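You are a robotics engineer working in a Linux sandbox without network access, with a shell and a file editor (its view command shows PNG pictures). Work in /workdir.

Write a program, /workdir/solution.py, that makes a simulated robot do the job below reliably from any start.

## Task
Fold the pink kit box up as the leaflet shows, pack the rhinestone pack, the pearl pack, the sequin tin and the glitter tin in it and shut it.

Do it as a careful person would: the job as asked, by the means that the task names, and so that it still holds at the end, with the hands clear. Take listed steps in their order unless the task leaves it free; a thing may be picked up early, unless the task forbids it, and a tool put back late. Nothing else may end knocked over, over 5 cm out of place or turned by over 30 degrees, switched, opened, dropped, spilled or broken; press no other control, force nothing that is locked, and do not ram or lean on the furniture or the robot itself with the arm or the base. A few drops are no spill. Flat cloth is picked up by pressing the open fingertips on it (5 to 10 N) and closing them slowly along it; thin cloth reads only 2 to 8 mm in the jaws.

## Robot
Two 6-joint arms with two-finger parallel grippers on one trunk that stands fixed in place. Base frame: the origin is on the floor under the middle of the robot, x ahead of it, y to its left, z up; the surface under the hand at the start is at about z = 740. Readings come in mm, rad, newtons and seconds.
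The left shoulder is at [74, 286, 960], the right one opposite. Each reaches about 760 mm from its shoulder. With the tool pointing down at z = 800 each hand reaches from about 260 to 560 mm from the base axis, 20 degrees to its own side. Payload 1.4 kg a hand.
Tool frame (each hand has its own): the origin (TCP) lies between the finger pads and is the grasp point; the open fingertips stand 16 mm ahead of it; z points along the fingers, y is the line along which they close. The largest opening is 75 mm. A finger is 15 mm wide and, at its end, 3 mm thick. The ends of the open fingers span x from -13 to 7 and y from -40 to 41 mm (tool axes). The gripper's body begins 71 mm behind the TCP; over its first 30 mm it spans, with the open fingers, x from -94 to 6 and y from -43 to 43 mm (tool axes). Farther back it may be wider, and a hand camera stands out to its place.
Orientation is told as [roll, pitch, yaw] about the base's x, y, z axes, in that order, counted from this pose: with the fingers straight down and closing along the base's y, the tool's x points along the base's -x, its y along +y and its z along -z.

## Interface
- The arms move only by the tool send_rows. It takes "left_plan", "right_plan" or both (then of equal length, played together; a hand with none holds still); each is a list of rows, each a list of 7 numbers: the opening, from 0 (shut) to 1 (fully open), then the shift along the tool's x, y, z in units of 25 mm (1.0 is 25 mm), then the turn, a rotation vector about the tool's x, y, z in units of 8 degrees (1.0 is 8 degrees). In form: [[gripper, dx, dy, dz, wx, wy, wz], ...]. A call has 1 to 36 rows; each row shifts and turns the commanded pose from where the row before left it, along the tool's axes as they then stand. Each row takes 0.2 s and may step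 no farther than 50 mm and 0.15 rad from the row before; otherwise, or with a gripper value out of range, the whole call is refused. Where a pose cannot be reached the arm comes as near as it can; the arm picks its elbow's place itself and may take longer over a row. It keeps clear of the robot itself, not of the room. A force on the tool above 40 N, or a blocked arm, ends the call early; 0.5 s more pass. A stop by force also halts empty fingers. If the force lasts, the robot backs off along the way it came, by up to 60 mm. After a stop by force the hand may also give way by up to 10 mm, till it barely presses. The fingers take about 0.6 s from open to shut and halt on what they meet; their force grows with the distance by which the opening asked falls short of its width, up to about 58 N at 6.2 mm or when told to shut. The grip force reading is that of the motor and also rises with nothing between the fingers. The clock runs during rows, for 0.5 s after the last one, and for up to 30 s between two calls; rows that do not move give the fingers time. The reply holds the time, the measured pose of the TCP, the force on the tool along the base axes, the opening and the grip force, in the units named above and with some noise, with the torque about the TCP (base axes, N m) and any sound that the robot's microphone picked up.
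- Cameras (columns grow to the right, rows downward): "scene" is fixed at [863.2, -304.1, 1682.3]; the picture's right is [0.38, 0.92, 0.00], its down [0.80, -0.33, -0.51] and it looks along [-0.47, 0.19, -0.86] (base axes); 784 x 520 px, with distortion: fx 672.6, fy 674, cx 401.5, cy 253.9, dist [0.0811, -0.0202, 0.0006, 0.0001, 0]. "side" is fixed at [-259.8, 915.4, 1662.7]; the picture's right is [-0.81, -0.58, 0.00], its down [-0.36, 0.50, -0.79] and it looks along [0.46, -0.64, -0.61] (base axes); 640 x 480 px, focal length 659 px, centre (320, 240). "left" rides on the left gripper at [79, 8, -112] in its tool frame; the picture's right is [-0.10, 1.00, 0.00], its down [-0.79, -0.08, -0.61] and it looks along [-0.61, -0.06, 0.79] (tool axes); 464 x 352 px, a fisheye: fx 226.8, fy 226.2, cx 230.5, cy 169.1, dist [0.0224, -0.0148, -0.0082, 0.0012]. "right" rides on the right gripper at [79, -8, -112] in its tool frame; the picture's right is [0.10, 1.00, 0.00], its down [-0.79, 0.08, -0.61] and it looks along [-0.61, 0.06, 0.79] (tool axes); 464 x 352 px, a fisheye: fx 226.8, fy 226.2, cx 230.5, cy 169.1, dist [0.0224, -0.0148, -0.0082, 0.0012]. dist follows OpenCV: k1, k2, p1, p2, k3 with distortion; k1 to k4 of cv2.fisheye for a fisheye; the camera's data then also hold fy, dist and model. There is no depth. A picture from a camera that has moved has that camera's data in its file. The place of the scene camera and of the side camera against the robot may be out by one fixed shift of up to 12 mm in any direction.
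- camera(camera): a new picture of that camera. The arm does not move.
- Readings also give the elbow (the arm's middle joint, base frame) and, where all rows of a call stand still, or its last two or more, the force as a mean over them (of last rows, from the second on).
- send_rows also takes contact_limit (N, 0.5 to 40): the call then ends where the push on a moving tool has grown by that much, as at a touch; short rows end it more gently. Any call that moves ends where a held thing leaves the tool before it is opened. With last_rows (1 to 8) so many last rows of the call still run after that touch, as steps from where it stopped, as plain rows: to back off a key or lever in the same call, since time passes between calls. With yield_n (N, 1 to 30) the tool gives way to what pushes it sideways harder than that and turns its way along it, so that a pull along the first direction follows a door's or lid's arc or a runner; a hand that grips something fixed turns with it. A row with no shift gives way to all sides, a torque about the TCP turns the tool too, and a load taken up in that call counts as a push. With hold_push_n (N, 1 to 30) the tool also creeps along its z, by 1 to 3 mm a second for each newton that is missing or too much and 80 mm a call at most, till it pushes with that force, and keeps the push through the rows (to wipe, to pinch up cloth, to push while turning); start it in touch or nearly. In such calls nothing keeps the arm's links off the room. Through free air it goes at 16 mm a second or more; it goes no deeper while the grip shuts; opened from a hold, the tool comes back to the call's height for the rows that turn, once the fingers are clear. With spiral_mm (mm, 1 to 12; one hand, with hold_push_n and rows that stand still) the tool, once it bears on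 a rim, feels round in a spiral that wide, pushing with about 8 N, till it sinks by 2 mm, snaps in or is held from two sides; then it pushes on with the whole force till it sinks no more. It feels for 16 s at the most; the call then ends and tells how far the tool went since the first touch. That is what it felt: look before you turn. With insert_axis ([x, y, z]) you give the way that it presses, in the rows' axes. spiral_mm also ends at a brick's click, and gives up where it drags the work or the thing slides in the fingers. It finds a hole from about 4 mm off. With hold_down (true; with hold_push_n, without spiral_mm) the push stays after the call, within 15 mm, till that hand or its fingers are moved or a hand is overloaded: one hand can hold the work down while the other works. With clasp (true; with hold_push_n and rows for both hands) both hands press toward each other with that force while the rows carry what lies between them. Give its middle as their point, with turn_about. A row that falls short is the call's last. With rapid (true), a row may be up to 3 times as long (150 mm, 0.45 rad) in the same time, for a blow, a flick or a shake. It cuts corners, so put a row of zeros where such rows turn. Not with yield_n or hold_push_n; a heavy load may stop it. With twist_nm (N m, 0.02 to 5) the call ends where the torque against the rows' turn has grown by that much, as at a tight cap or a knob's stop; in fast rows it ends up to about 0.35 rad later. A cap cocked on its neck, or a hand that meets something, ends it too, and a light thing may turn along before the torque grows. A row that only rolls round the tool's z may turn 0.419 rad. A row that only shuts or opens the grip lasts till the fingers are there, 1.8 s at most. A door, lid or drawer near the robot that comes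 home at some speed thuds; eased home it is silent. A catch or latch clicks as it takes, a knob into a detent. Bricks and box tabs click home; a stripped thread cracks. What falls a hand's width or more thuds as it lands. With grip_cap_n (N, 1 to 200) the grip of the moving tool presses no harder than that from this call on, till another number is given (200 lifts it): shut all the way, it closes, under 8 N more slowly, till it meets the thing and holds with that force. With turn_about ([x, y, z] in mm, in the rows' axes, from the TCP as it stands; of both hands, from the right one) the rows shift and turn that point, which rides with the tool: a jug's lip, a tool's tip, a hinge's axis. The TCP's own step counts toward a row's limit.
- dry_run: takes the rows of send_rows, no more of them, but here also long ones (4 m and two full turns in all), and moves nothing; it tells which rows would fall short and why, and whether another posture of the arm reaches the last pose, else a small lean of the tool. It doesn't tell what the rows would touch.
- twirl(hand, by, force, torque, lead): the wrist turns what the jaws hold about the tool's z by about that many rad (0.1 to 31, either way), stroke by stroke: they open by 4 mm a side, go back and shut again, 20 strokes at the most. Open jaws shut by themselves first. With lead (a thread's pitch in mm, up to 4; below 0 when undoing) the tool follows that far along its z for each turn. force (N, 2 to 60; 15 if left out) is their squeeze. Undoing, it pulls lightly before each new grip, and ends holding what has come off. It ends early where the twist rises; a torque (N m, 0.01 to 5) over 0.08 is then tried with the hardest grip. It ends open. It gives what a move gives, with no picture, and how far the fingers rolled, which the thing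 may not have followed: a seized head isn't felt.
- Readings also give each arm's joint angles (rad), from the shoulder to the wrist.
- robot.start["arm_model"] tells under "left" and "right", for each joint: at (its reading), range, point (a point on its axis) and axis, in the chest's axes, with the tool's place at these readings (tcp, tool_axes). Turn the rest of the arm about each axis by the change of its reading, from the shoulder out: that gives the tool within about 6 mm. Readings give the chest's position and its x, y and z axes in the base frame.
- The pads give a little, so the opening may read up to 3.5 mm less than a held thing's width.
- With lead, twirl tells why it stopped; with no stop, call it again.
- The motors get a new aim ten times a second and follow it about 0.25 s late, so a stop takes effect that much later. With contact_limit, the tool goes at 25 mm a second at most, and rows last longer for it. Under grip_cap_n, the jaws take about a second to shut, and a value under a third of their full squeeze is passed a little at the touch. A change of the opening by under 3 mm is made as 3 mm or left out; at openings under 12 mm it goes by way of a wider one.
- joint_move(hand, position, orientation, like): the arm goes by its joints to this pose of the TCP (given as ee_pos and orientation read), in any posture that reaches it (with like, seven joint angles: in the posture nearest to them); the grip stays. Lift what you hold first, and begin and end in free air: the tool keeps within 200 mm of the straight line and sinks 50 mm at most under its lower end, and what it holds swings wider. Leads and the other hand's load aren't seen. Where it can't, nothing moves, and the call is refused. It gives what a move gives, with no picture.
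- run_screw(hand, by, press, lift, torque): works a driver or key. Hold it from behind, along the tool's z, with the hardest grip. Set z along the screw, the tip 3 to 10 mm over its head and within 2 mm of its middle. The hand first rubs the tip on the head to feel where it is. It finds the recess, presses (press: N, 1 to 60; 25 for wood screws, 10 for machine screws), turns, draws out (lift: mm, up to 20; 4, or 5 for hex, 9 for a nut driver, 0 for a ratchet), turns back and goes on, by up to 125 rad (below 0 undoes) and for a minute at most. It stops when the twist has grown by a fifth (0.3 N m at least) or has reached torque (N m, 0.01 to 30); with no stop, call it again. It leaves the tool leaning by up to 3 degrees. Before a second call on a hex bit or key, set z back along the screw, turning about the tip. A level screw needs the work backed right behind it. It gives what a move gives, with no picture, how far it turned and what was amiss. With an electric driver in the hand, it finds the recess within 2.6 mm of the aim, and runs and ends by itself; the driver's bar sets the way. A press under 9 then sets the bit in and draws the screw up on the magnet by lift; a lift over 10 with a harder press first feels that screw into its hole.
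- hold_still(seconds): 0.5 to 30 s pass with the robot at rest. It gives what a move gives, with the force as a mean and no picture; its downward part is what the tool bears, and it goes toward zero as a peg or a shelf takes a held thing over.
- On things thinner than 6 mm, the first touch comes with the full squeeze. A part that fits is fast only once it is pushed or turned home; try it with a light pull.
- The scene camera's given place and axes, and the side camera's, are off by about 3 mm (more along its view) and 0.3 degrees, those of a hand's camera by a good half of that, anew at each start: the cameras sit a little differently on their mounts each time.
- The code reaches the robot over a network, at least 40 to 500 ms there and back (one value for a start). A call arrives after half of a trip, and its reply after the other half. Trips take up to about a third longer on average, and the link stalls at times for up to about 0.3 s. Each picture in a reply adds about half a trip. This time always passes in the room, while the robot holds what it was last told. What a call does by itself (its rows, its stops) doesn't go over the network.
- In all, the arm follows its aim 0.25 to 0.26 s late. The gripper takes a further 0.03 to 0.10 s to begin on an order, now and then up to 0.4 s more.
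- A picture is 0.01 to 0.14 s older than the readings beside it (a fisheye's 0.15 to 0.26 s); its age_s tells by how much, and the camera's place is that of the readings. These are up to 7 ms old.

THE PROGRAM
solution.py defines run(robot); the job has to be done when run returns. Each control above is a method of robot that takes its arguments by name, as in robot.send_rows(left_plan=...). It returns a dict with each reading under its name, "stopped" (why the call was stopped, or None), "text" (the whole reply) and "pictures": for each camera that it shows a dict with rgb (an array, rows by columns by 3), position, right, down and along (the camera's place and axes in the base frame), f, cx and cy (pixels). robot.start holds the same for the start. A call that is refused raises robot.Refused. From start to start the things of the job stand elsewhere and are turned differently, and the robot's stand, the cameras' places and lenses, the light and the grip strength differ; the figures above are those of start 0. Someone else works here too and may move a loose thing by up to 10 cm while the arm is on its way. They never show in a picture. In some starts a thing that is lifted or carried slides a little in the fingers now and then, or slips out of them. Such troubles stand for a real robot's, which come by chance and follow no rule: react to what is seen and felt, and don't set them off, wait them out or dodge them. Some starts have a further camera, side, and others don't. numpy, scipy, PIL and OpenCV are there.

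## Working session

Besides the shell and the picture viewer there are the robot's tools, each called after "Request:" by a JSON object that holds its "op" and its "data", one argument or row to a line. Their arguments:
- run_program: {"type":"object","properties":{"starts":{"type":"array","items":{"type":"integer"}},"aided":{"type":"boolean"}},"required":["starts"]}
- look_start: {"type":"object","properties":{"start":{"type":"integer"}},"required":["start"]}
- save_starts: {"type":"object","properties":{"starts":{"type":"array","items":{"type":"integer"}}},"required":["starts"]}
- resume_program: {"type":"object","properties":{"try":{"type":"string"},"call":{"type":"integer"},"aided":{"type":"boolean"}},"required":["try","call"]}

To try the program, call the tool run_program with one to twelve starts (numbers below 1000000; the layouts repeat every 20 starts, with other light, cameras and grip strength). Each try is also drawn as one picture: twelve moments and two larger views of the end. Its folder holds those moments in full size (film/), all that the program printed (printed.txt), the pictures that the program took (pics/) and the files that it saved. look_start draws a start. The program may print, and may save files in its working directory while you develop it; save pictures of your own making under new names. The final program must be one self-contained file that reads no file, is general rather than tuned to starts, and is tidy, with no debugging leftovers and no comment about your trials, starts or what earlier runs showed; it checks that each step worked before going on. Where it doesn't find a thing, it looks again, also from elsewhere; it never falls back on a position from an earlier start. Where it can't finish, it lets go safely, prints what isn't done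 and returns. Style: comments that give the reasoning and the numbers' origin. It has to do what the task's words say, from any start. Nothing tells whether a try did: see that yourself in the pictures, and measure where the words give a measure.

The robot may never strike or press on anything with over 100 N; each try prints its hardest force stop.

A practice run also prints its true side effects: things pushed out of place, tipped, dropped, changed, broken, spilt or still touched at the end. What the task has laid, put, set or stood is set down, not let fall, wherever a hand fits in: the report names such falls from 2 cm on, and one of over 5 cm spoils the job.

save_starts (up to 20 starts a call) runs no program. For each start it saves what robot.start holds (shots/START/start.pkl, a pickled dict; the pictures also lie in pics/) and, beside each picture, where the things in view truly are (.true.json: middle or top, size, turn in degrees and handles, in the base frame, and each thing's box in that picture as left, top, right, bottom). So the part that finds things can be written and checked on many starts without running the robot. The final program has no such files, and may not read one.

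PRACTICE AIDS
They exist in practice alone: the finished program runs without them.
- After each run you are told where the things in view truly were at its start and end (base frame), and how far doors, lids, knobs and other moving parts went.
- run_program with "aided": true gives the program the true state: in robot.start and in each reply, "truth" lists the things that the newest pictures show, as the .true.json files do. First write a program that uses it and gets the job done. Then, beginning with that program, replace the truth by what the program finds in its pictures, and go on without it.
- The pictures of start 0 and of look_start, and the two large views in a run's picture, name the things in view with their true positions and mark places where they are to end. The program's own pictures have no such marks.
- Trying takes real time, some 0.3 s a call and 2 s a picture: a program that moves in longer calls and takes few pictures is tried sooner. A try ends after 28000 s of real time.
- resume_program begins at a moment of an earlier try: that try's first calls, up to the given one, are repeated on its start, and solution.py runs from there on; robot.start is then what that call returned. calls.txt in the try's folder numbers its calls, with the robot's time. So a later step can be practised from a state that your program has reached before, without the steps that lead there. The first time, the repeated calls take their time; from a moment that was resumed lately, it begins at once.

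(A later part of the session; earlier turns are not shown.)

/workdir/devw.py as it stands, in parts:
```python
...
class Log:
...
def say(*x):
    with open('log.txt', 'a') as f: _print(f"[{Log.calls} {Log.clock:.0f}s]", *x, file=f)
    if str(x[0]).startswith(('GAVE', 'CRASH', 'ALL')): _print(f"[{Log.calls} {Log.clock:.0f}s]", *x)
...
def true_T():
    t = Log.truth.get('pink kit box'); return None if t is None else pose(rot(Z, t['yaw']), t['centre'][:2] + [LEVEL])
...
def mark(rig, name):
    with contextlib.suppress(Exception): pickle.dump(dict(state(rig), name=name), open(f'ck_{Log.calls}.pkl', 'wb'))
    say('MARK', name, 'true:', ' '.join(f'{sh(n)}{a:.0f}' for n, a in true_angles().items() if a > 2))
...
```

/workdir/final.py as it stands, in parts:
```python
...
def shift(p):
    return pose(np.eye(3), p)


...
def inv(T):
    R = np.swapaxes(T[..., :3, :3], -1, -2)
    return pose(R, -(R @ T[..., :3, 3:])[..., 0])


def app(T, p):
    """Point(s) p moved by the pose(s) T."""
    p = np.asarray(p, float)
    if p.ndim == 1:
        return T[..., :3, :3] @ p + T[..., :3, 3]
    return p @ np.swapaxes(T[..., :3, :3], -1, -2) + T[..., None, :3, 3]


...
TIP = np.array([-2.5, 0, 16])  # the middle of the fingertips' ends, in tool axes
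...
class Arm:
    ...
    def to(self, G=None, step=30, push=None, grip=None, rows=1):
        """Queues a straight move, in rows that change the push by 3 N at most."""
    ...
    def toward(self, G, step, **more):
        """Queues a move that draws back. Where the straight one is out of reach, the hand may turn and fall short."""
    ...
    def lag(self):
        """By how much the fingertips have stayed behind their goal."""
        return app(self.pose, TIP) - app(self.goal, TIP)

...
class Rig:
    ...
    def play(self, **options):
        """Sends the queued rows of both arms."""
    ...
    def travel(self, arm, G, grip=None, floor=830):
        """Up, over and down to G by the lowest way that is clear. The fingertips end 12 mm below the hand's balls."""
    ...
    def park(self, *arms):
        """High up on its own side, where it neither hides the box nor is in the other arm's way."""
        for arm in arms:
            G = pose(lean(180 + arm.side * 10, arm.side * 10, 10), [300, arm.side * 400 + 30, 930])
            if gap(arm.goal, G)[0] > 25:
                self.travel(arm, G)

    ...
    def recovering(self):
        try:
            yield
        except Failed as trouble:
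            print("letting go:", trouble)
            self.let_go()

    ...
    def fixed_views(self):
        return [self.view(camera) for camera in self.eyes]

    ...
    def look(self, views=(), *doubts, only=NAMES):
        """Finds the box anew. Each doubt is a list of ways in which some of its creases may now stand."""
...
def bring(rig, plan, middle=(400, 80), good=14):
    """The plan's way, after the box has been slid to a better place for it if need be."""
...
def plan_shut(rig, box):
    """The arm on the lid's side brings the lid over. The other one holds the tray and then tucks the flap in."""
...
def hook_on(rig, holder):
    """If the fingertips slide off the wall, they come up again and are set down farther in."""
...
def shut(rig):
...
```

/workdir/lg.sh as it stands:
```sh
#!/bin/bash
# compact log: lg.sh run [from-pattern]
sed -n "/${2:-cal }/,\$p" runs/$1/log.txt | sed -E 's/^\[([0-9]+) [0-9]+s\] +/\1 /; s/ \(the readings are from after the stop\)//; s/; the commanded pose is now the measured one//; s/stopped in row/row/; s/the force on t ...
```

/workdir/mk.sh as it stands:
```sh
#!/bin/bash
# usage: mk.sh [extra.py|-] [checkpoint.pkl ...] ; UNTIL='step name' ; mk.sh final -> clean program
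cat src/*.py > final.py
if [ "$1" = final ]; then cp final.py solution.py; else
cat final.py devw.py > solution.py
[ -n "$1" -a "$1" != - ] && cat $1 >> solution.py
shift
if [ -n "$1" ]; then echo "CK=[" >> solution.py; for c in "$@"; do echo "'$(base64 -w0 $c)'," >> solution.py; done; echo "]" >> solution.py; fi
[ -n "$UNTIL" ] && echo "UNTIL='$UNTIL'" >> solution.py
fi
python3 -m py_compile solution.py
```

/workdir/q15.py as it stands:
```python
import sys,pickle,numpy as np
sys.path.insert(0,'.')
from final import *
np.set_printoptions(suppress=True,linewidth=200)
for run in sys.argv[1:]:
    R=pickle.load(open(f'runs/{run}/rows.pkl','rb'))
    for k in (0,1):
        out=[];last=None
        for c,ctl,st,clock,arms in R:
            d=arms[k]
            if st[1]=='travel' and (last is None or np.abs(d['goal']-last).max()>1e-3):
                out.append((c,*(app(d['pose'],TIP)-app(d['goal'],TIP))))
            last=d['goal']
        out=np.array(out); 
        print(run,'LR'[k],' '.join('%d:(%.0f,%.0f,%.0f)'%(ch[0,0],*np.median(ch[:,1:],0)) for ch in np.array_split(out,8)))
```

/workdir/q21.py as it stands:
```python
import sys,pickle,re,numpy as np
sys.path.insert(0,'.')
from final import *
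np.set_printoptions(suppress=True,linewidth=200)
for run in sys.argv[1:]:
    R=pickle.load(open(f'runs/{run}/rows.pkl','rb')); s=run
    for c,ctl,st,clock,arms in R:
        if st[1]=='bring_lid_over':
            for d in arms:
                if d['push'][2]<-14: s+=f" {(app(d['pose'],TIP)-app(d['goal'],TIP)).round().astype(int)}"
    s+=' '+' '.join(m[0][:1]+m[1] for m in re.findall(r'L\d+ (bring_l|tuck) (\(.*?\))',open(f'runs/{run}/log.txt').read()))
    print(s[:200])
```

```bash
cd /workdir && ./lg.sh 086_start99 MARK; python3 q21.py 086_start99; python3 q15.py 086_start99 2>&1 | tail -2
```

```text
1186 MARK shutting the lid true: fw90 wt79 iw100 bw52 lid53 lfe90 llw88 rfe90 rlw92
1188 shut (391,8,7) e(2,0,1) bw=53/52 lid=50/53 lf=61/-1
1188 plan shut: l 0 1 0
1197 hook_on (386,9,5) e(-3,1,-1)
1205 tuck (385,13,4) e(-4,5,-2) lid=60/68 lf=68/54
1217 tuck (385,13,4) e(-3,2,-1) bw=89/88 lid=92/94 lf=90/-1
1224 shut (385,16,4) e(-4,5,-1) bw=90/88 lid=89/-1 lf=90/85
1230 shut (387,12,5) e(-2,1,-0) bw=86/-1 lid=97/94 lf=90/85
1239 shut (385,16,4) e(-4,5,-1) bw=90/88 lid=89/-1 lf=90/85
1245 shut (387,12,5) e(-2,2,-0) bw=86/-1 lid=96/94 lf=90/85
1245 ALL DONE
1249 MARK end true: fw90 wt79 iw100 bw88 lid94 lf85 ls90 lfe90 lbe90 llw88 rs90 rfe90 rbe89 rlw92
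086_start99 [-3 -5 -4] t(385,13,4) t(385,13,4)
                                                      ~~^^^^^
IndexError: index 0 is out of bounds for axis 0 with size 0
```

Request:
{"op": "resume_program", "data": {
  "try": "082_start90",
  "call": 938,
  "aided": true
}}

```text
start 90: the program ran to its end; ended at 3172 s after 608 calls; force stops 1, the hardest at 43 N; side effects: none; picture: runs/087_start90/film.png
truly, at the start (base frame, mm): pink kit box middle [385.0, 65.0, 750.0], turned -1.0 degrees; rhinestone pack middle [365.0, -179.0, 758.0], turned 112.0 degrees; pink kit box inside top [385.0, 67.0, 752.0], turned -1.0 degrees; pearl pack middle [265.0, -118.0, 758.0], turned -83.0 degrees; sequin tin middle [279.0, -210.0, 758.0], turned -78.0 degrees; glitter tin middle [260.0, -299.0, 758.0], turned 15.0 degrees; pink kit box left side middle [277.0, 67.0, 750.0], turned to -0.0 degrees (shut 90.0, open 0.0); pink kit box left front ear middle [275.0, -46.0, 750.0], turned to -0.0 degrees (shut 90.0, open 0.0); teal project board middle [385.0, 67.0, 744.0], turned -91.0 degrees; pink kit box left back ear middle [278.0, 179.0, 750.0], turned to 0.0 degrees (shut 90.0, open 0.0); pink kit box front wall middle [383.0, -48.0, 750.0], turned to -0.0 degrees (shut 90.0, open 0.0); pink kit box wall top middle [383.0, -78.0, 750.0], turned to -0.0 degrees (shut 90.0, open 0.0); pink kit box back wall middle [386.0, 179.0, 750.0], turned to -0.0 degrees (shut 90.0, open 0.0); pink kit box inner wall middle [382.0, -107.0, 750.0], turned to -0.0 degrees (shut 90.0, open 0.0); pink kit box right side middle [493.0, 64.0, 750.0], turned to -0.0 degrees (shut 90.0, open 0.0); pink kit box right front ear middle [491.0, -49.0, 750.0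], turned to -0.0 degrees (shut 90.0, open 0.0)
truly, at the end (base frame, mm): pink kit box middle [365.0, -40.0, 750.0], turned -1.0 degrees; rhinestone pack middle [409.0, -83.0, 761.0], turned -180.0 degrees; pink kit box inside top [365.0, -38.0, 752.0], turned -1.0 degrees; pearl pack middle [396.0, 4.0, 761.0], turned 179.0 degrees; sequin tin middle [333.0, -65.0, 761.0], turned -19.0 degrees; glitter tin middle [332.0, -2.0, 761.0], turned -167.0 degrees; pink kit box wall top middle [362.0, -123.0, 804.0], turned to 80.0 degrees (shut 90.0, open 0.0); pink kit box front wall middle [362.0, -127.0, 777.0], turned to 89.6 degrees (shut 90.0, open 0.0); pink kit box inner wall middle [363.0, -119.0, 779.0], turned to 99.1 degrees (shut 90.0, open 0.0); pink kit box lid flap middle [365.0, -33.0, 942.0], turned to -0.4 degrees (shut 90.0, open 0.0); pink kit box left side middle [282.0, -38.0, 777.0], turned to 88.6 degrees (shut 90.0, open 0.0); pink kit box right side middle [447.0, -42.0, 777.0], turned to 88.6 degrees (shut 90.0, open 0.0); pink kit box left lid wing middle [269.0, 30.0, 863.0], turned to -4.9 degrees (shut 90.0, open 0.0); pink kit box back wall middle [367.0, 62.0, 772.0], turned to 54.9 degrees (shut 90.0, open 0.0); pink kit box lid middle [366.0, 29.0, 859.0], turned to 71.7 degrees (shut 90.0, open 0.0); pink kit box left back ear middle [314.0, 43.0, 778.0], turned to 94.1 degrees (shut 90.0, open 0.0)
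truly, parts that move: pink kit box left side turns from 90 (shut) to 0 (open) degrees: -0 at the start, -0 to 141.2 on the way, 88.6 at the end; pink kit box left front ear turns from 90 (shut) to 0 (open) degrees: -0 at the start, -13.5 to 162.9 on the way, 89.6 at the end; pink kit box left back ear turns from 90 (shut) to 0 (open) degrees: 0 at the start, -13.5 to 158.6 on the way, 94.1 at the end; pink kit box front wall turns from 90 (shut) to 0 (open) degrees: -0 at the start, -0 to 90.8 on the way, 89.6 at the end; pink kit box wall top turns from 90 (shut) to 0 (open) degrees: -0 at the start, -0.3 to 90.9 on the way, 80 at the end; pink kit box back wall turns from 90 (shut) to 0 (open) degrees: -0 at the start, -1.9 to 90.5 on the way, 54.9 at the end; pink kit box inner wall turns from 90 (shut) to 0 (open) degrees: -0 at the start, -0 to 111.5 on the way, 99.1 at the end; pink kit box right side turns from 90 (shut) to 0 (open) degrees: -0 at the start, -0 to 140.6 on the way, 88.6 at the end
[1542 3164s] GAVE UP the lid does not stay shut
```

```bash
cd /workdir && ./lg.sh 087_start90 MARK | head -120; python3 q21.py 087_start90
```

```text
940 MARK packing the pearl pack true: wt82 lf26 ls89 lbe94 rbe86 rlw15
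942 find_th (359,84,5) (lf 64/26) (llw 87/0) (rbe 94/86) (rlw 91/15)
942 find pearl find_t [407. 307. 758.] e[ 105. -125. -169.] -59
942 plan pack: l 5 42
946 find pearl pick [352. 360. 758.] e[-3.  2. -3.] -2
950 find pearl pick [358. 358. 757.] e[ 3.  0. -4.] -0
959 pack (358,84,5) (rbe 94/86)
959 find pearl pack [386. 131. 761.] e[ 2.  4. -0.] -3
959 MARK packing the sequin tin true: fw90 wt82 iw97 lf21 ls89 lbe94 rs89 rfe90 rbe86 rlw15
963 find_th (359,84,5) (lf 64/21) (llw 87/0) (rbe 94/86) (rlw 91/15)
963 find sequi find_t [ 279. -206.  758.] e[-0. -1.  0.] 80
963 plan pack: r 2 45
967 find sequi pick [ 274. -203.  758.] e[-5.  2. -0.] 77
976 pack (359,84,5) (rbe 94/86)
976 find sequi pack [331.  50. 761.] e[ 1.  1. -0.] 0
976 MARK packing the glitter tin true: fw90 wt82 iw97 lf21 ls89 lfe90 lbe93 rs89 rfe90 rbe86 rlw15
980 find_th (359,84,5) (lf 64/21) (llw 87/0) (rbe 94/86) (rlw 91/15)
980 find glitt find_t [ 258. -297.  758.] e[-3. -3. -0.] -12
980 plan pack: r 11 45
984 find glitt pick [ 254. -292.  758.] e[-6.  2. -0.] -25
994 pack (359,84,5) (lf 64/21) (rbe 94/86)
994 find glitt pack [322. 116. 761.] e[1. 3. 0.] -15
994 MARK shutting the lid true: fw90 wt82 iw97 lf21 ls89 lfe90 lbe93 rs89 rfe90 rbe86 rlw15
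998 shut (359,84,5) bw=0/0 lid=-0/-0 lf=66/21 (llw 87/0) (rbe 94/86) (rlw 91/15)
998 plan shut: l 6 1 -20
1010 hook_on (361,79,5) (lid -0/8) (lf 66/30) (llw 87/0) (rlw 91/15)
1019 tuck (357,80,4) e(-3,2,-1) lid=46/54 lf=44/24 (llw 87/0) (rlw 91/16)
1029 tuck (359,81,4) e(-1,6,-1) lid=60/71 lf=39/24 (bw 90/83) (llw 87/-1) (rlw 91/9)
1038 tuck (360,79,4) e(-0,4,-1) lid=67/84 lf=45/26 (bw 90/71) (llw 87/-1) (rlw 91/9)
1039 LAG [-8.  4. -5.] [  3. -23. -16.] tuck<shut<EXTRA
1040 LAG [-8.  8. -4.] [  2. -18. -14.] tuck<shut<EXTRA
1041 LAG [-8.  9. -3.] [  2. -17. -10.] tuck<shut<EXTRA
1050 tuck (359,78,4) e(-3,5,-1) bw=88/79 lid=62/68 lf=66/22 (llw 87/-4) (rlw 91/-4)
1055 tuck (360,76,4) e(-2,4,-1) lid=70/79 lf=80/22 (bw 88/74) (llw 87/-4) (rlw 91/-4)
1067 tuck (364,71,4) e(-0,2,-1) bw=91/58 lid=47/85 lf=63/-1 (llw 87/-5) (rlw 91/-4)
1067 letting go: the lid's flap does not go in
1074 shut (365,70,4) e(-0,2,-1) bw=66/54 lid=35/68 lf=66/-3 (llw 87/-5) (rlw 91/-4)
1080 shut (364,69,4) bw=54/-1 lid=35/68 lf=67/-3 (llw 87/-5) (rlw 91/-4)
1080 plan shut: l 0 1 0
1089 hook_on (364,70,4) e(-1,2,-1) (lid 35/68)
1097 tuck (364,70,4) e(-1,3,-1) lid=44/77 lf=62/-3 (bw 90/76) (llw 87/-5) (rlw 91/-4)
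1109 tuck (364,69,3) e(-2,7,-1) bw=89/72 lid=57/78 lf=66/-0 (llw 87/-5) (rlw 91/-4)
1114 tuck (365,64,3) e(-1,2,-1) lid=46/82 lf=65/-0 (bw 89/70) (llw 87/-5) (rlw 91/-4)
1124 tuck (365,60,2) e(-0,4,-2) lid=48/83 lf=61/0 (bw 89/69) (llw 87/-5) (rlw 91/-4)
1134 tuck (366,52,2) e(0,4,-1) lid=45/79 lf=59/0 (bw 89/67) (llw 87/-5) (rlw 91/-4)
1134 letting go: the tray has slid away
1141 shut (369,52,1) e(3,4,-2) bw=58/54 lid=55/68 lf=66/0 (llw 87/-5) (rlw 91/-4)
1147 shut (366,49,2) bw=91/-1 lid=0/68 lf=64/0 (llw 87/-5) (rlw 91/-4)
1147 plan shut: l 0 1 0
1156 hook_on (366,50,2) e(-0,2,-1) (bw 91/54) (lid 0/68) (lf 64/0)
1164 tuck (366,51,2) e(-1,3,-1) lid=43/78 lf=65/0 (bw 90/74) (llw 87/-5) (rlw 91/-4)
1176 tuck (366,49,1) e(-1,8,-2) bw=89/71 lid=57/78 lf=66/0 (llw 87/-5) (rlw 91/-4)
1181 tuck (367,45,1) e(1,4,-2) lid=44/81 lf=67/0 (bw 89/71) (llw 87/-5) (rlw 91/-4)
1193 tuck (368,42,1) e(-0,3,-1) bw=90/69 lid=42/78 lf=63/0 (llw 87/-5) (rlw 91/-4)
1198 tuck (368,42,1) e(-0,3,-1) lid=44/81 lf=64/0 (bw 90/69) (llw 87/-5) (rlw 91/-4)
1208 tuck (368,42,1) e(-0,4,-1) lid=56/83 lf=64/0 (bw 90/69) (llw 87/-5) (rlw 91/-4)
1208 letting go: the box is not seen
1215 shut (369,39,1) bw=65/54 lid=29/68 lf=66/-1 (llw 87/-5) (rlw 91/-4)
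1221 shut (368,42,1) e(-0,4,-1) bw=57/-1 lid=33/68 lf=67/0 (llw 87/-5) (rlw 91/-4)
1221 plan shut: l 0 1 0
1230 hook_on (368,41,1) e(-0,3,-1) (lid 33/68) (lf 67/0)
1238 tuck (368,42,0) e(-0,4,-2) lid=62/76 lf=40/0 (bw 90/76) (llw 87/-5) (rlw 91/-4)
1250 tuck (367,36,-0) e(-1,5,-1) bw=88/71 lid=47/72 lf=66/-3 (llw 87/-5) (rlw 91/-4)
1255 tuck (367,35,-0) e(-1,5,-1) lid=47/72 lf=44/-1 (bw 88/69) (llw 87/-5) (rlw 91/-4)
1267 tuck (368,30,-1) e(-0,4,-2) bw=88/64 lid=46/77 lf=67/-1 (llw 87/-5) (rlw 91/-4)
1272 tuck (368,31,-1) e(-1,5,-2) lid=46/79 lf=51/-1 (bw 88/63) (llw 87/-5) (rlw 91/-4)
1284 tuck (368,28,-1) e(-1,5,-2) bw=89/62 lid=47/80 lf=68/-1 (llw 87/-5) (rlw 91/-4)
1289 tuck (368,27,-0) e(-1,5,-1) lid=47/83 lf=56/-1 (bw 89/59) (llw 87/-5) (rlw 91/-4)
1301 tuck (369,23,-0) e(-1,3,-1) bw=91/59 lid=43/82 lf=61/-1 (llw 87/-5) (rlw 91/-4)
1301 letting go: the lid's flap does not go in
1308 shut (369,20,0) bw=66/55 lid=28/72 lf=66/-1 (llw 87/-5) (rlw 91/-4)
1314 shut (368,23,1) e(-1,3,-0) bw=59/-1 lid=43/72 lf=66/-3 (llw 87/-5) (rlw 91/-4)
1314 plan shut: l 0 1 0
1323 hook_on (368,22,0) e(-1,3,-1) (lid 43/72) (lf 66/-3)
1331 tuck (369,24,-0) e(0,4,-1) lid=44/79 lf=64/-3 (bw 90/74) (llw 87/-5) (rlw 91/-4)
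1343 tuck (369,17,-1) e(-0,3,-2) bw=91/70 lid=43/80 lf=63/-1 (llw 87/-5) (rlw 91/-4)
1348 tuck (369,18,-0) e(0,4,-1) lid=44/81 lf=62/-1 (bw 91/69) (llw 87/-5) (rlw 91/-4)
1360 tuck (368,14,-1) e(-1,4,-2) bw=90/67 lid=44/81 lf=64/-1 (llw 87/-5) (rlw 91/-4)
1365 tuck (369,14,-1) e(0,4,-2) lid=44/82 lf=65/-1 (bw 90/67) (llw 87/-5) (rlw 91/-4)
1375 tuck (369,14,-1) e(0,9,-1) lid=56/82 lf=65/-1 (bw 90/67) (llw 87/-5) (rlw 91/-4)
1375 letting go: the box is not seen
1382 shut (369,6,-0) bw=54/55 lid=42/72 lf=66/-1 (llw 87/-5)
1388 shut (368,8,-0) e(-1,3,-0) bw=58/-1 lid=43/72 lf=66/-1 (llw 87/-5) (rlw 91/-4)
1388 plan shut: l 0 1 0
1397 hook_on (368,8,-1) e(-1,3,-1) (lid 43/72) (lf 66/-1)
1405 tuck (368,8,-1) e(-1,3,-1) lid=56/79 lf=66/-1 (bw 90/74) (llw 87/-5) (rlw 91/-4)
1405 letting go: the box is not seen
1412 shut (369,5,-0) bw=54/55 lid=42/72 lf=66/-1 (llw 87/-5)
1418 shut (368,8,-0) e(-0,4,-0) bw=57/-1 lid=39/72 lf=66/-1 (llw 87/-5) (rlw 91/-4)
1418 plan shut: l 0 1 0
1427 hook_on (367,7,-1) e(-1,3,-1) (lid 39/72) (lf 66/-1)
1435 tuck (366,10,-1) e(-2,6,-1) lid=60/78 lf=39/-1 (bw 90/74) (llw 87/-5) (rlw 91/-4)
1447 tuck (366,-1,-2) e(-1,5,-2) bw=88/67 lid=55/80 lf=66/-3 (llw 87/-5) (rlw 91/-4)
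1452 tuck (366,-2,-2) e(-1,4,-2) lid=44/82 lf=63/-3 (bw 88/66) (llw 87/-5) (rlw 91/-4)
1456 LAG [-1. -7. -2.] [ 2. 15. 15.] tuck<shut<EXTRA
1462 tuck (367,-9,-2) e(1,4,-1) lid=47/83 lf=62/-2 (bw 88/66) (llw 87/-5) (rlw 91/-4)
1466 LAG [-1. -8. -3.] [ 1. 14. 15.] tuck<shut<EXTRA
1472 tuck (366,-11,-2) e(-0,5,-1) lid=45/82 lf=62/-0 (bw 88/65) (llw 87/-5) (rlw 91/-4)
1477 letting go: the lid's flap does not go in
1484 shut (365,-24,-1) bw=54/55 lid=47/72 lf=66/-0 (llw 87/-5)
1490 shut (365,-22,-2) e(-0,3,-1) bw=57/-1 lid=32/72 lf=67/-0 (llw 87/-5) (rlw 91/-4)
1490 plan shut: l 0 1 0
1499 hook_on (365,-21,-2) e(-1,4,-1) (lid 32/72) (lf 67/-0)
1507 tuck (363,-20,-3) e(-2,5,-2) lid=58/78 lf=35/-0 (bw 90/73) (llw 87/-5) (rlw 91/-4)
1519 tuck (365,-25,-2) e(0,5,-1) bw=91/71 lid=43/79 lf=62/-1 (llw 87/-5) (rlw 91/-4)
1524 tuck (365,-26,-3) e(-1,4,-2) lid=44/80 lf=61/-1 (bw 91/70) (llw 87/-5) (rlw 91/-4)
1536 tuck (364,-30,-3) e(-1,5,-2) bw=90/67 lid=43/81 lf=64/-0 (llw 87/-5) (rlw 91/-4)
1541 tuck (364,-30,-3) e(-1,5,-2) lid=56/82 lf=64/-0 (bw 90/66) (llw 87/-5) (rlw 91/-4)
1541 letting go: the box is not seen
1542 GAVE UP the lid does not stay shut
1548 MARK end true: fw90 wt80 iw99 bw55 lid72 ls89 lfe90 lbe94 rs89 rfe90 rbe94
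087_start90 [-6 -6 -6] [-7 -6 -6] [-6 -6 -6] [-6 -5 -6] [-6 -6 -7] [-7 -6 -6] [-6 -5 -7] [-8 -4 -6] [-6 -5 -6] t(357,80,4) t(359,81,4) t(360,79,4) t(359,78,4) t(360,76,4) t(364,71,4) t(364,70,4) t(364
```

View /workdir/runs/087_start90/film.png

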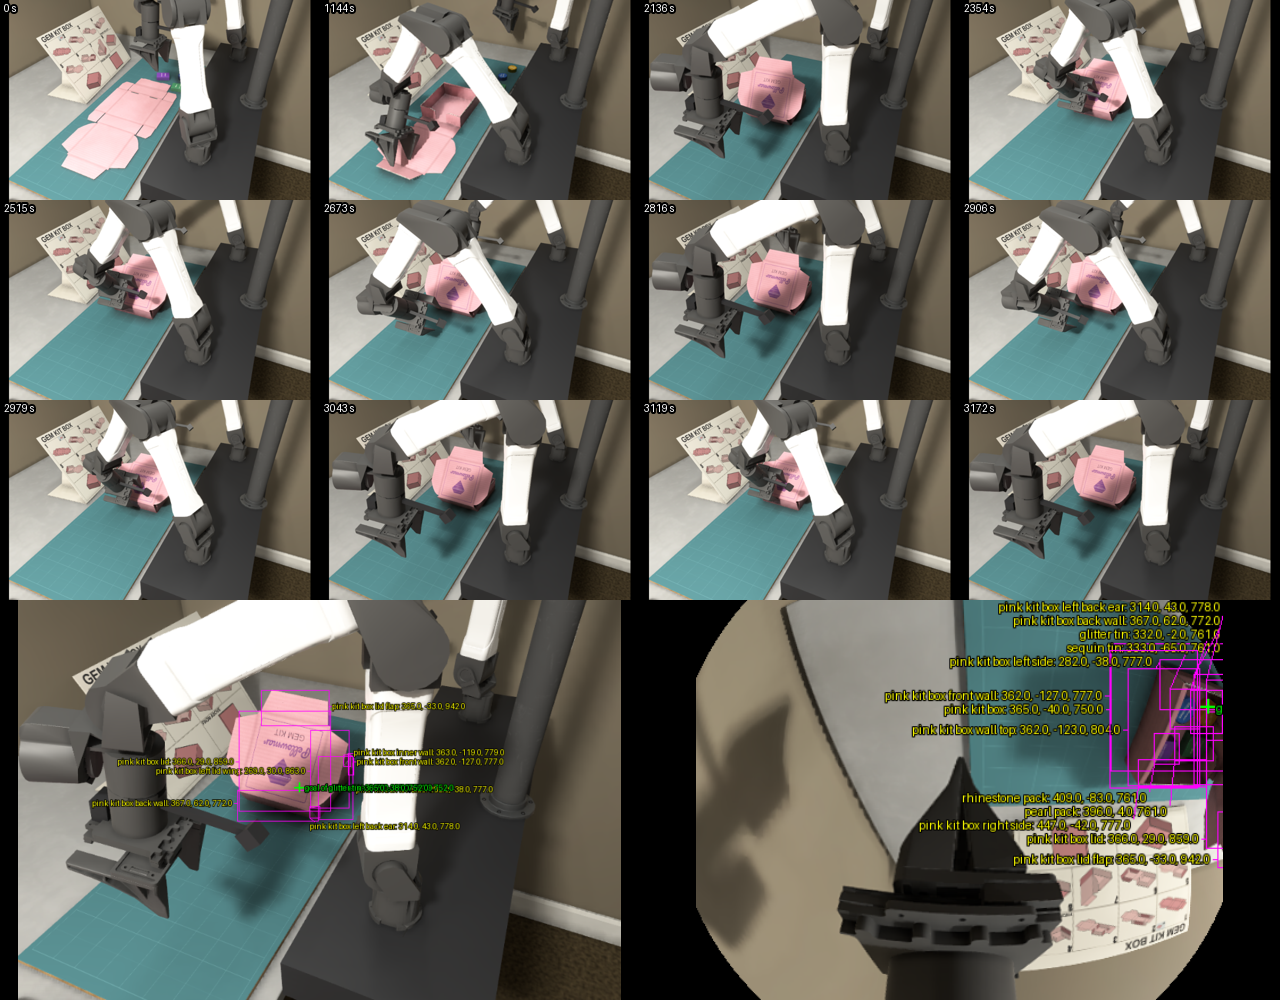

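```bash
cd /workdir && cat > e2.py <<'E'

def EXTRA(rig):
    global HOOK_IN
    for t in rig.things: t.close = False
    rig.fixed_views(); mark(rig, 'begin')
    rig.park(*rig.arms); rig.look()
    way = bring(rig, lambda box: plan_shut(rig, box)); holder = way.holder.arm
    for HOOK_IN in (0, 2, 4, 6, -3, -7):
        rig.travel(holder, way.holder.poses[0], 24); c = Log.calls
        with rig.recovering():
            hook = hook_on(rig, holder)
            say('hook', HOOK_IN, 'calls', Log.calls - c, 'lag', holder.lag().round(1), 'tip', app(inv(Log.off @ true_T()), app(holder.pose, TIP)).round(1))
            away = -rig.box.T[:3, 1]
            holder.to(push=0 * Z).to(shift(15 * away + 10 * Z) @ hook, 8).toward(shift(30 * away + 40 * Z) @ hook, 20); rig.play()
    HOOK_IN = 2
    shut(rig); say('ALL DONE'); rig.park(*rig.arms); rig.fixed_views(); mark(rig, 'end')
E
./mk.sh e2.py runs/082_start99/ck_1082.pkl
```

```text
(no output)
```

Request:
{"op": "resume_program", "data": {
  "try": "082_start99",
  "call": 1082,
  "aided": true
}}

```text
start 99: the program ran to its end; ended at 2602 s after 145 calls; force stops 0; side effects: none; picture: runs/088_start99/film.png
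truly, at the start (base frame, mm): pink kit box middle [422.0, 193.0, 750.0], turned 0.0 degrees; rhinestone pack middle [378.0, -250.0, 757.0], turned -17.0 degrees; pink kit box inside top [422.0, 194.0, 752.0], turned 0.0 degrees; pearl pack middle [481.0, -218.0, 758.0], turned 142.0 degrees; sequin tin middle [400.0, -75.0, 758.0], turned 63.0 degrees; glitter tin middle [290.0, -150.0, 758.0], turned -160.0 degrees; pink kit box left front ear middle [314.0, 80.0, 750.0], turned to -0.0 degrees (shut 90.0, open 0.0); pink kit box left side middle [314.0, 193.0, 750.0], turned to -0.0 degrees (shut 90.0, open 0.0); pink kit box front wall middle [422.0, 79.0, 750.0], turned to -0.0 degrees (shut 90.0, open 0.0); pink kit box wall top middle [422.0, 49.0, 750.0], turned to 0.0 degrees (shut 90.0, open 0.0); pink kit box inner wall middle [422.0, 20.0, 750.0], turned to 0.0 degrees (shut 90.0, open 0.0); teal project board middle [422.0, 194.0, 744.0], turned -90.0 degrees; pink kit box left back ear middle [314.0, 305.0, 750.0], turned to 0.0 degrees (shut 90.0, open 0.0); pink kit box right front ear middle [530.0, 80.0, 750.0], turned to -0.0 degrees (shut 90.0, open 0.0); pink kit box back wall middle [422.0, 306.0, 750.0], turned to -0.0 degrees (shut 90.0, open 0.0); pink kit box right side middle [530.0, 192.0, 750.0], turned to -0.0 degrees (shut 90.0, open 0.0)
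truly, at the end (base frame, mm): pink kit box middle [376.0, 52.0, 750.0], turned 3.0 degrees; rhinestone pack middle [409.0, 25.0, 761.0], turned 2.0 degrees; pink kit box inside top [376.0, 54.0, 752.0], turned 3.0 degrees; pearl pack middle [348.0, 22.0, 761.0], turned -176.0 degrees; sequin tin middle [347.0, 76.0, 761.0], turned -144.0 degrees; glitter tin middle [407.0, 96.0, 761.0], turned 84.0 degrees; teal project board middle [422.0, 194.0, 744.0], turned -90.0 degrees; pink kit box left back ear middle [319.0, 132.0, 777.0], turned to 89.7 degrees (shut 90.0, open 0.0); pink kit box back wall middle [371.0, 139.0, 777.0], turned to 87.8 degrees (shut 90.0, open 0.0); pink kit box left front ear middle [329.0, -34.0, 777.0], turned to 89.6 degrees (shut 90.0, open 0.0); pink kit box wall top middle [381.0, -31.0, 804.0], turned to 80.7 degrees (shut 90.0, open 0.0); pink kit box front wall middle [381.0, -35.0, 777.0], turned to 89.5 degrees (shut 90.0, open 0.0); pink kit box inner wall middle [381.0, -28.0, 778.0], turned to 98.4 degrees (shut 90.0, open 0.0); pink kit box lid flap middle [381.0, -23.0, 775.0], turned to 85.3 degrees (shut 90.0, open 0.0); pink kit box lid middle [376.0, 59.0, 800.0], turned to 94.5 degrees (shut 90.0, open 0.0); pink kit box right front ear middle [433.0, -28.0, 777.0], turned to 89.6 degrees (shut 90.0, open 0.0)
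truly, parts that move: pink kit box left front ear turns from 90 (shut) to 0 (open) degrees: -0 at the start, -16.5 to 157.6 on the way, 89.6 at the end; pink kit box left side turns from 90 (shut) to 0 (open) degrees: -0 at the start, -0 to 142.1 on the way, 89.7 at the end; pink kit box front wall turns from 90 (shut) to 0 (open) degrees: -0 at the start, -0.3 to 90.7 on the way, 89.5 at the end; pink kit box wall top turns from 90 (shut) to 0 (open) degrees: 0 at the start, -0.3 to 91.1 on the way, 80.7 at the end; pink kit box inner wall turns from 90 (shut) to 0 (open) degrees: 0 at the start, 0 to 110.5 on the way, 98.4 at the end; pink kit box left back ear turns from 90 (shut) to 0 (open) degrees: 0 at the start, -16.5 to 159.2 on the way, 89.7 at the end; pink kit box right front ear turns from 90 (shut) to 0 (open) degrees: -0 at the start, -19.5 to 155.3 on the way, 89.6 at the end; pink kit box back wall turns from 90 (shut) to 0 (open) degrees: -0 at the start, -1.9 to 90.6 on the way, 87.8 at the end
[1223 2590s] ALL DONE
```

```bash
cd /workdir; ./lg.sh 088_start99 MARK; python3 q21.py 088_start99
```

```text
1084 MARK begin true: fw90 wt80 iw99 ls89 lbe94 rs89 rfe90 rbe92
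1088 EXTRA (380,61,4)
1088 plan EXTRA: l 4 1 -20
1094 hook_on (379,60,4)
1095 hook 0 calls 5 lag [-5.4 -5.  -5.5] tip [ -6.1 -90.   46.7]
1102 hook_on (379,60,4)
1103 hook 2 calls 5 lag [-4.6 -4.9 -4.7] tip [ -5.4 -87.5  47.4]
1110 hook_on (379,61,4)
1111 hook 4 calls 5 lag [-3.9 -4.1 -4.5] tip [ -4.4 -84.6  47.7]
1118 hook_on (379,61,4)
1119 STOP row 16 (right hand): LEFT @ hook_on<EXTRA<run<<module>
1121 letting go: row 16 (right hand): LEFT
1128 hook_on (376,68,4)
1129 LAG [ 0. -0.  0.] [-19. -35. -50.] hook_on<EXTRA<run
1134 hook_on (376,69,4) e(-1,2,-0)
1135 hook -3 calls 11 lag [-4.9 -5.8 -4.5] tip [ -7.2 -89.2  47.6]
1142 hook_on (377,68,4)
1143 LAG [ 0. -0.  0.] [-17. -35. -50.] hook_on<EXTRA<run
1148 hook_on (376,69,4) e(-1,2,-0)
1149 LAG [ 0. -0.  0.] [-18. -35. -50.] hook_on<EXTRA<run
1154 hook_on (376,69,4) e(-1,2,-0)
1155 hook -7 calls 17 lag [-3.9 -8.3 -7.7] tip [ -6.4 -92.8  44.4]
1160 shut (377,68,4) bw=-0/0 lid=-0/-0 lf=63/65
1160 plan shut: l 4 1 -20
1172 hook_on (378,60,4) e(-1,2,-0)
1181 tuck (378,59,2) e(-2,3,-1) lid=54/54 lf=62/64
1193 tuck (378,59,3) e(-1,2,-0) bw=89/88 lid=94/94 lf=90/-1
1200 shut (377,62,3) e(-2,5,0) bw=90/88 lid=89/94 lf=90/85
1206 shut (379,59,3) e(-0,2,-0) bw=86/-1 lid=96/94 lf=90/85
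1217 shut (378,62,3) e(-1,5,0) bw=90/88 lid=89/94 lf=90/85
1223 shut (378,59,3) e(-1,2,-0) bw=90/-1 lid=90/94 lf=90/85
1223 ALL DONE
1227 MARK end true: fw90 wt81 iw98 bw88 lid94 lf85 ls90 lfe90 lbe90 llw88 rs90 rfe90 rbe90 rlw93
088_start99 [-6 -5 -5] [-6 -4 -5] t(378,59,2) t(378,59,3)
```

```bash
cd /workdir && grep -n "HOOK_IN" -r src && cat src/13_shut.py
```

```text
src/13_shut.py:7:HOOK_IN = 0
src/13_shut.py:93:        *_, above, hook = shift((HOOK_IN + 3 * tried) * rig.box.T[:3, 1]) @ plan_hook(rig, holder, rig.box).poses
# ---------------------------------------------------------------- shutting

LID_FLAPS = ["lid flap", "left lid wing", "right lid wing"]
LID = carried("back wall")
TRAY = [name for name in NAMES if name not in LID]
WALL, LID_LENGTH, BOX_LENGTH = 53, 163.5, 173
HOOK_IN = 0
AJAR = (32, 26, 20, 16, 13)  # the lid's steps while its flap is held in; the flap's edge passes the wall's top at 17


def lid_states(walls, lids):
    """The lid's flap stands as it has sprung back, unless it is in the box."""
    return [{"back wall": wall, "lid": lid, "lid flap": 66.0 if wall + lid < 160 else 90.0}
            for wall, lid in zip(*grid(walls, lids))]


def behind_lid(angle, radius):
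    """x and z, from the back wall's crease, of a fingertip behind the lid. The wall turns by 90 degrees, then the lid."""
    if angle <= 90:
        return polar(radius + WALL, angle) + polar(5, angle - 90)
    return polar(radius, angle) + [4 * math.sin(math.radians(angle)), WALL - 1.5 * math.cos(math.radians(angle))]


def straddle(ajar):
    """The open jaws with the inner fingertip on the lid and the outer one behind the back wall, 12 mm below its top."""
    outer, along = np.array([3.5, WALL - 12]), polar(1, 180 - ajar)
    p = polar(1.5, 90 - ajar) + [0, WALL] - outer
    p = p + along * (math.sqrt((p @ along) ** 2 - p @ p + 75 ** 2) - p @ along)
    return *(outer + p), heading(-p), 75


def on_flap(ajar, flap):
    """x and z, from the front wall's crease, of the shut fingertips on the flap's face, 32 mm down its 46."""
    hinge = [2.5 - BOX_LENGTH, WALL - 1.5]
    return hinge + polar(LID_LENGTH, ajar) + polar(32, ajar - flap) + polar(1.5, ajar - flap + 90)


def lid_path(box):
    """In under the lid's end, up behind it and down with it, the fingers leaning so that only their tips touch."""
    if box.angles["back wall"] + box.angles["lid"] > 70:
        # A lid that has been over before bends more easily than its wall, so the outer finger has to push that up.
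        return [(x, z, -44, 75) for x, z in ((130, 150), (130, 93), (90, 93), (10, 93))] + [straddle(36)]
    path = [(255, 130, -52, 0), (250, 22, -52, 0), (195, 22, -52, 0), (180, 40, -52, 0)]
    for angle in range(22, 143, 6):
        radius, tilt = np.interp(angle, [90, 136], [120, 58]), np.interp(angle, [45, 80, 110, 142], [-52, -42, -42, -28])
        path.append((*behind_lid(angle, radius), tilt, 0))
    return path + [(*behind_lid(142, 58), tilt, 75) for tilt in (-28, -44)] + [straddle(36)]


def tuck_path(ajar, flap, peak=114):
    """The flap is pushed in past the front wall by its face; its edge would stick on a finger."""
    points = [on_flap(ajar, flap) + [28, 25]] + [on_flap(ajar, angle) for angle in np.linspace(flap - 15, peak, 6)]
    points += [on_flap(lower, peak) for lower in AJAR[1:]]
    return [(*point, -35, 0) for point in points + [points[-1] + [45, 22], (85, 120)]]


def lies_flat(box):
    """Whether the lid's end is too low for a finger to get under it."""
    return app(box.frames()["lid"], [0, 303, 0])[2] < LEVEL + 42


def plan_hook(rig, arm, box):
    """A fingertip is hooked over the front wall, clear of the lid's flap. Before that, the tray may be tipped up by it."""
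    F, (flip, roll) = box.crease("front wall"), grid([1, -1], ROLLS)
    grip, hook = jaws_at(F, 0, flip, roll, 0, 0, -3.5, 30), jaws_at(F, 0, flip, roll, -35, 10, -5, 55)
    G = [grip @ shift(-45 * Z), grip, rolled(box.T, -88, 13) @ grip] if lies_flat(box) else [hook @ shift(-45 * Z)]
    G = np.stack(G + [shift(18 * Z) @ hook, hook], 1)
    ways = rig.ways(arm, G, 0.2 * abs(roll), 28, [box], [], but=FRONT + EARS[2:] + ["base"], push=15)
    return best(ways, "hold the tray")


def plan_tuck(rig, arm, box, *angles):
    return best(along_crease(rig, arm, box, "front wall", tuck_path(*angles), 0, NAMES), "tuck the flap in")


def plan_shut(rig, box):
    """The arm on the lid's side brings the lid over. The other one holds the tray and then tucks the flap in."""
    arm = min(rig.arms, key=lambda arm: np.linalg.norm(arm.foot - app(box.T, [0, 300, 0])))
    other, path = rig.other(arm), lid_path(box) + [straddle(ajar) for ajar in AJAR + (0,)]
    way = best(along_crease(rig, arm, box, "back wall", path, 0, NAMES, push=6), "bring the lid over")
    holder, tucker = plan_hook(rig, other, box), plan_tuck(rig, other, box, AJAR[0], 68)
    clear = min(rig.mutual(arm, way.q[:-6], 75, holder.q[-1], 10).min(),
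                rig.mutual(arm, way.q[-6:-1], 75, tucker.q[-7:-2], 0).min())
    if clear < 5:
        raise Failed("the arms would meet over the lid")
    return way._replace(score=0.5 * (way.score + holder.score + tucker.score) + 0.4 * short(clear, 30), holder=holder)


def hook_on(rig, holder):
    """If the fingertips slide off the wall, they come up again and are set down farther in."""
    for tried in tries(3, "the tray is not held"):
        rig.look([rig.view(holder.hand)], only=TRAY)  # the tray shifts as it is put down
        *_, above, hook = shift((HOOK_IN + 3 * tried) * rig.box.T[:3, 1]) @ plan_hook(rig, holder, rig.box).poses
        holder.to(above, 15, grip=10).to(hook, 4, -3 * Z).to(push=-15 * Z)
        rig.play()
        if holder.lag()[2] > -20:
            return hook
        holder.to(shift(holder.lag() * [1, 1, 0]) @ hook, 10, 0 * Z).to(shift(holder.lag() * [1, 1, 0]) @ above, 10)
        holder.toward(above @ shift(-25 * Z), 15, grip=24)
        rig.play()


def bring_lid_over(rig, way):
    """Leaves the lid some 36 degrees ajar, held down by the inner fingertip, with the outer one behind the back wall."""
    arm, holder, hold, path = way.arm, way.holder.arm, way.holder.poses, lid_path(rig.box)
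    flat = lies_flat(rig.box)
    rig.park(arm)
    if flat:
        rig.grip(way.holder)
        holder.to(hold[2], 4)
        rig.play()
    rig.travel(arm, way.poses[0], path[0][3], floor=900)
    arm.to(way.poses[1], 15).to(way.poses[2], 10)
    rig.play()
    if flat:
        holder.to(hold[1], 4).to(grip=24, rows=3).to(hold[0], 15)
        rig.play()
    else:
        rig.travel(holder, hold[0], 24)
    hook, F = hook_on(rig, holder), rig.box.crease("back wall")
    for x, z, tilt, width in path[3:]:
        G = jaws_at(F, 0, *way.choice, tilt, width, x, z)
        arm.to(G, 8 if width else 12, grip=width, rows=5 if width else 1)
    rig.box = rig.box.folded({"back wall": 90, "lid": 51})
    rig.play()
    away = -rig.box.T[:3, 1]
    holder.to(push=0 * Z).to(shift(15 * away + 10 * Z) @ hook, 8)
    holder.toward(shift(60 * away + 30 * Z) @ hook, 20, grip=0).toward(shift(90 * away + 70 * Z) @ hook, 15)
    rig.play()


def tuck(rig, way):
    """The flap is held in, past upright, until its edge is below the front wall's top; then it rubs down that wall."""
    arm, tucker, inward, F = way.arm, rig.other(way.arm), rig.box.T[:3, 1], rig.box.crease("back wall")
    lid = [jaws_at(F, 0, *way.choice, tilt, width, x, z) for x, z, tilt, width in map(straddle, AJAR + (0,))]
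    arm.touch = app(inv(lid[0]), app(F, np.insert(straddle(AJAR[0])[:2], 1, 0)))
    for tried in tries(4, "the lid's flap does not go in"):
        arm.to(lid[0], 4, -2 * Z)
        rig.play()
        rig.box = rig.box.folded({"lid": 56})
        rig.look([rig.view(tucker.hand)], any_angle("lid", 44, 70), any_angle("lid flap", 40, 80))
        if gap(F, rig.box.crease("back wall"))[0] > 18:
            raise Failed("the tray has slid away")
        push = plan_tuck(rig, tucker, rig.box, 90 - rig.box.angles["lid"], rig.box.angles["lid flap"], 114 + 4 * tried).poses
        tucker.to(push[0], 12).to(push[1], 6)
        for G, force in zip(push[2:7], (0, 1, 2, 2.5, 3)):  # what the crease takes; the other hand pushes back alike
            tucker.to(G, 20, force * (inward - Z / 3), rows=3)
            arm.to(push=-force * inward - 2 * Z, rows=3)
        for G, beside in zip(lid[1:], push[7:-2]):
            arm.to(G, 20, rows=5)
            tucker.to(beside, 20, rows=5)
            rig.play()
            if landed := tucker.lag()[2] > 11:  # the flap's edge stands on the wall's top
                break
        tucker.to(shift(np.maximum(app(tucker.pose, TIP) - app(push[-3], TIP), 0) * Z) @ push[-2], 8, 0 * Z)
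        arm.to(push=-2 * Z, rows=3)
        tucker.to(push[-1], 15)
        rig.play()
        if not landed:
            arm.to(lid[-1], 3, -12 * Z)
            rig.play()
            rig.wait(8)
            arm.to(push=0 * Z).to(lid[0], 4)  # the lid follows the finger up, unless its flap holds it
            rig.play()
            rig.box = rig.box.folded({"lid": 90, "lid flap": 90})
            rig.look([rig.view(tucker.hand)], lid_states([89.0], np.arange(44, 96, 2.0)))
            if rig.box.angles["lid"] > 70:
                break
    arm.toward(shift(50 * Z + 5 * inward) @ arm.goal, 8).toward(shift(30 * Z + 90 * inward) @ arm.goal, 20)
    rig.play()


def press_lid(rig):
    """With its flap in, the lid only has to be pushed home. Near its front, 8 N do that."""
    top, ways = app(rig.box.T, [0, -50, WALL]), []
    for arm in rig.arms:
        R, turn, by = leans(arm, top, np.arange(-90, 91, 30), [0, 15, 30])
        G = np.stack([standing(R, top + z * Z) for z in (65, 0)], 1)
        ways += rig.ways(arm, G, 0.3 * by + 0.01 * abs(turn), 0, [rig.box], [], but=NAMES, push=8)[:1]
    way = best(ways, "press the lid")
    rig.park(rig.other(way.arm))
    rig.travel(way.arm, way.poses[0], 0)
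    way.arm.to(way.poses[1], 5).to(push=-8 * Z)
    rig.play()
    rig.wait(10)
    way.arm.to(push=0 * Z).to(way.poses[0], 10)
    rig.box = rig.box.folded({"back wall": 88, "lid": 94, "lid flap": 86})
    rig.play()


def shut(rig):
    states, presses = lid_states(np.arange(0, 91, 6.0), np.arange(0, 97, 6.0)), 0
    for tried in tries(8, "the lid does not stay shut"):
        with rig.recovering():
            rig.park(*rig.arms)
            rig.look([], states)
            if tried:
                rig.look([rig.peer(app(rig.box.T, [0, -50, 50]), rig.box.T[:3, :3] @ [-60, -130, 230])], states)
            ajar = 180 - rig.box.angles["back wall"] - rig.box.angles["lid"]
            if ajar > 18:
                way, presses = bring(rig, lambda box: plan_shut(rig, box)), 0
                bring_lid_over(rig, way)
                tuck(rig, way)
            elif presses and ajar < 4 + 2 * presses:  # the pictures give it to some degrees
                return
            else:
                press_lid(rig)
                presses += 1


# ---------------------------------------------------------------- the job

STEPS = ([("finding the blank", get_ready), ("making room", clear_the_blank), ("the sides", raise_sides),
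          ("the ears", fold_ears), ("the front wall", raise_front), ("the inner wall", lock_front)]
         + [(f"the {name}", functools.partial(raise_flap, name=name)) for name in LID_FLAPS]
         + [(f"packing the {thing.name}", functools.partial(pack, name=thing.name)) for thing in kit()]
         + [("shutting the lid", shut)])


def run(robot):
    rig = Rig(robot)
    for i, (what, step) in enumerate(STEPS):
        try:
            step(rig)
        except Failed as trouble:
            rig.let_go()
            print(f"Gave up: {trouble}. Not done: {', '.join(what for what, _ in STEPS[i:])}.")
            break
        print("Done:", what)
    with contextlib.suppress(Failed):
        rig.park(*rig.arms)
```

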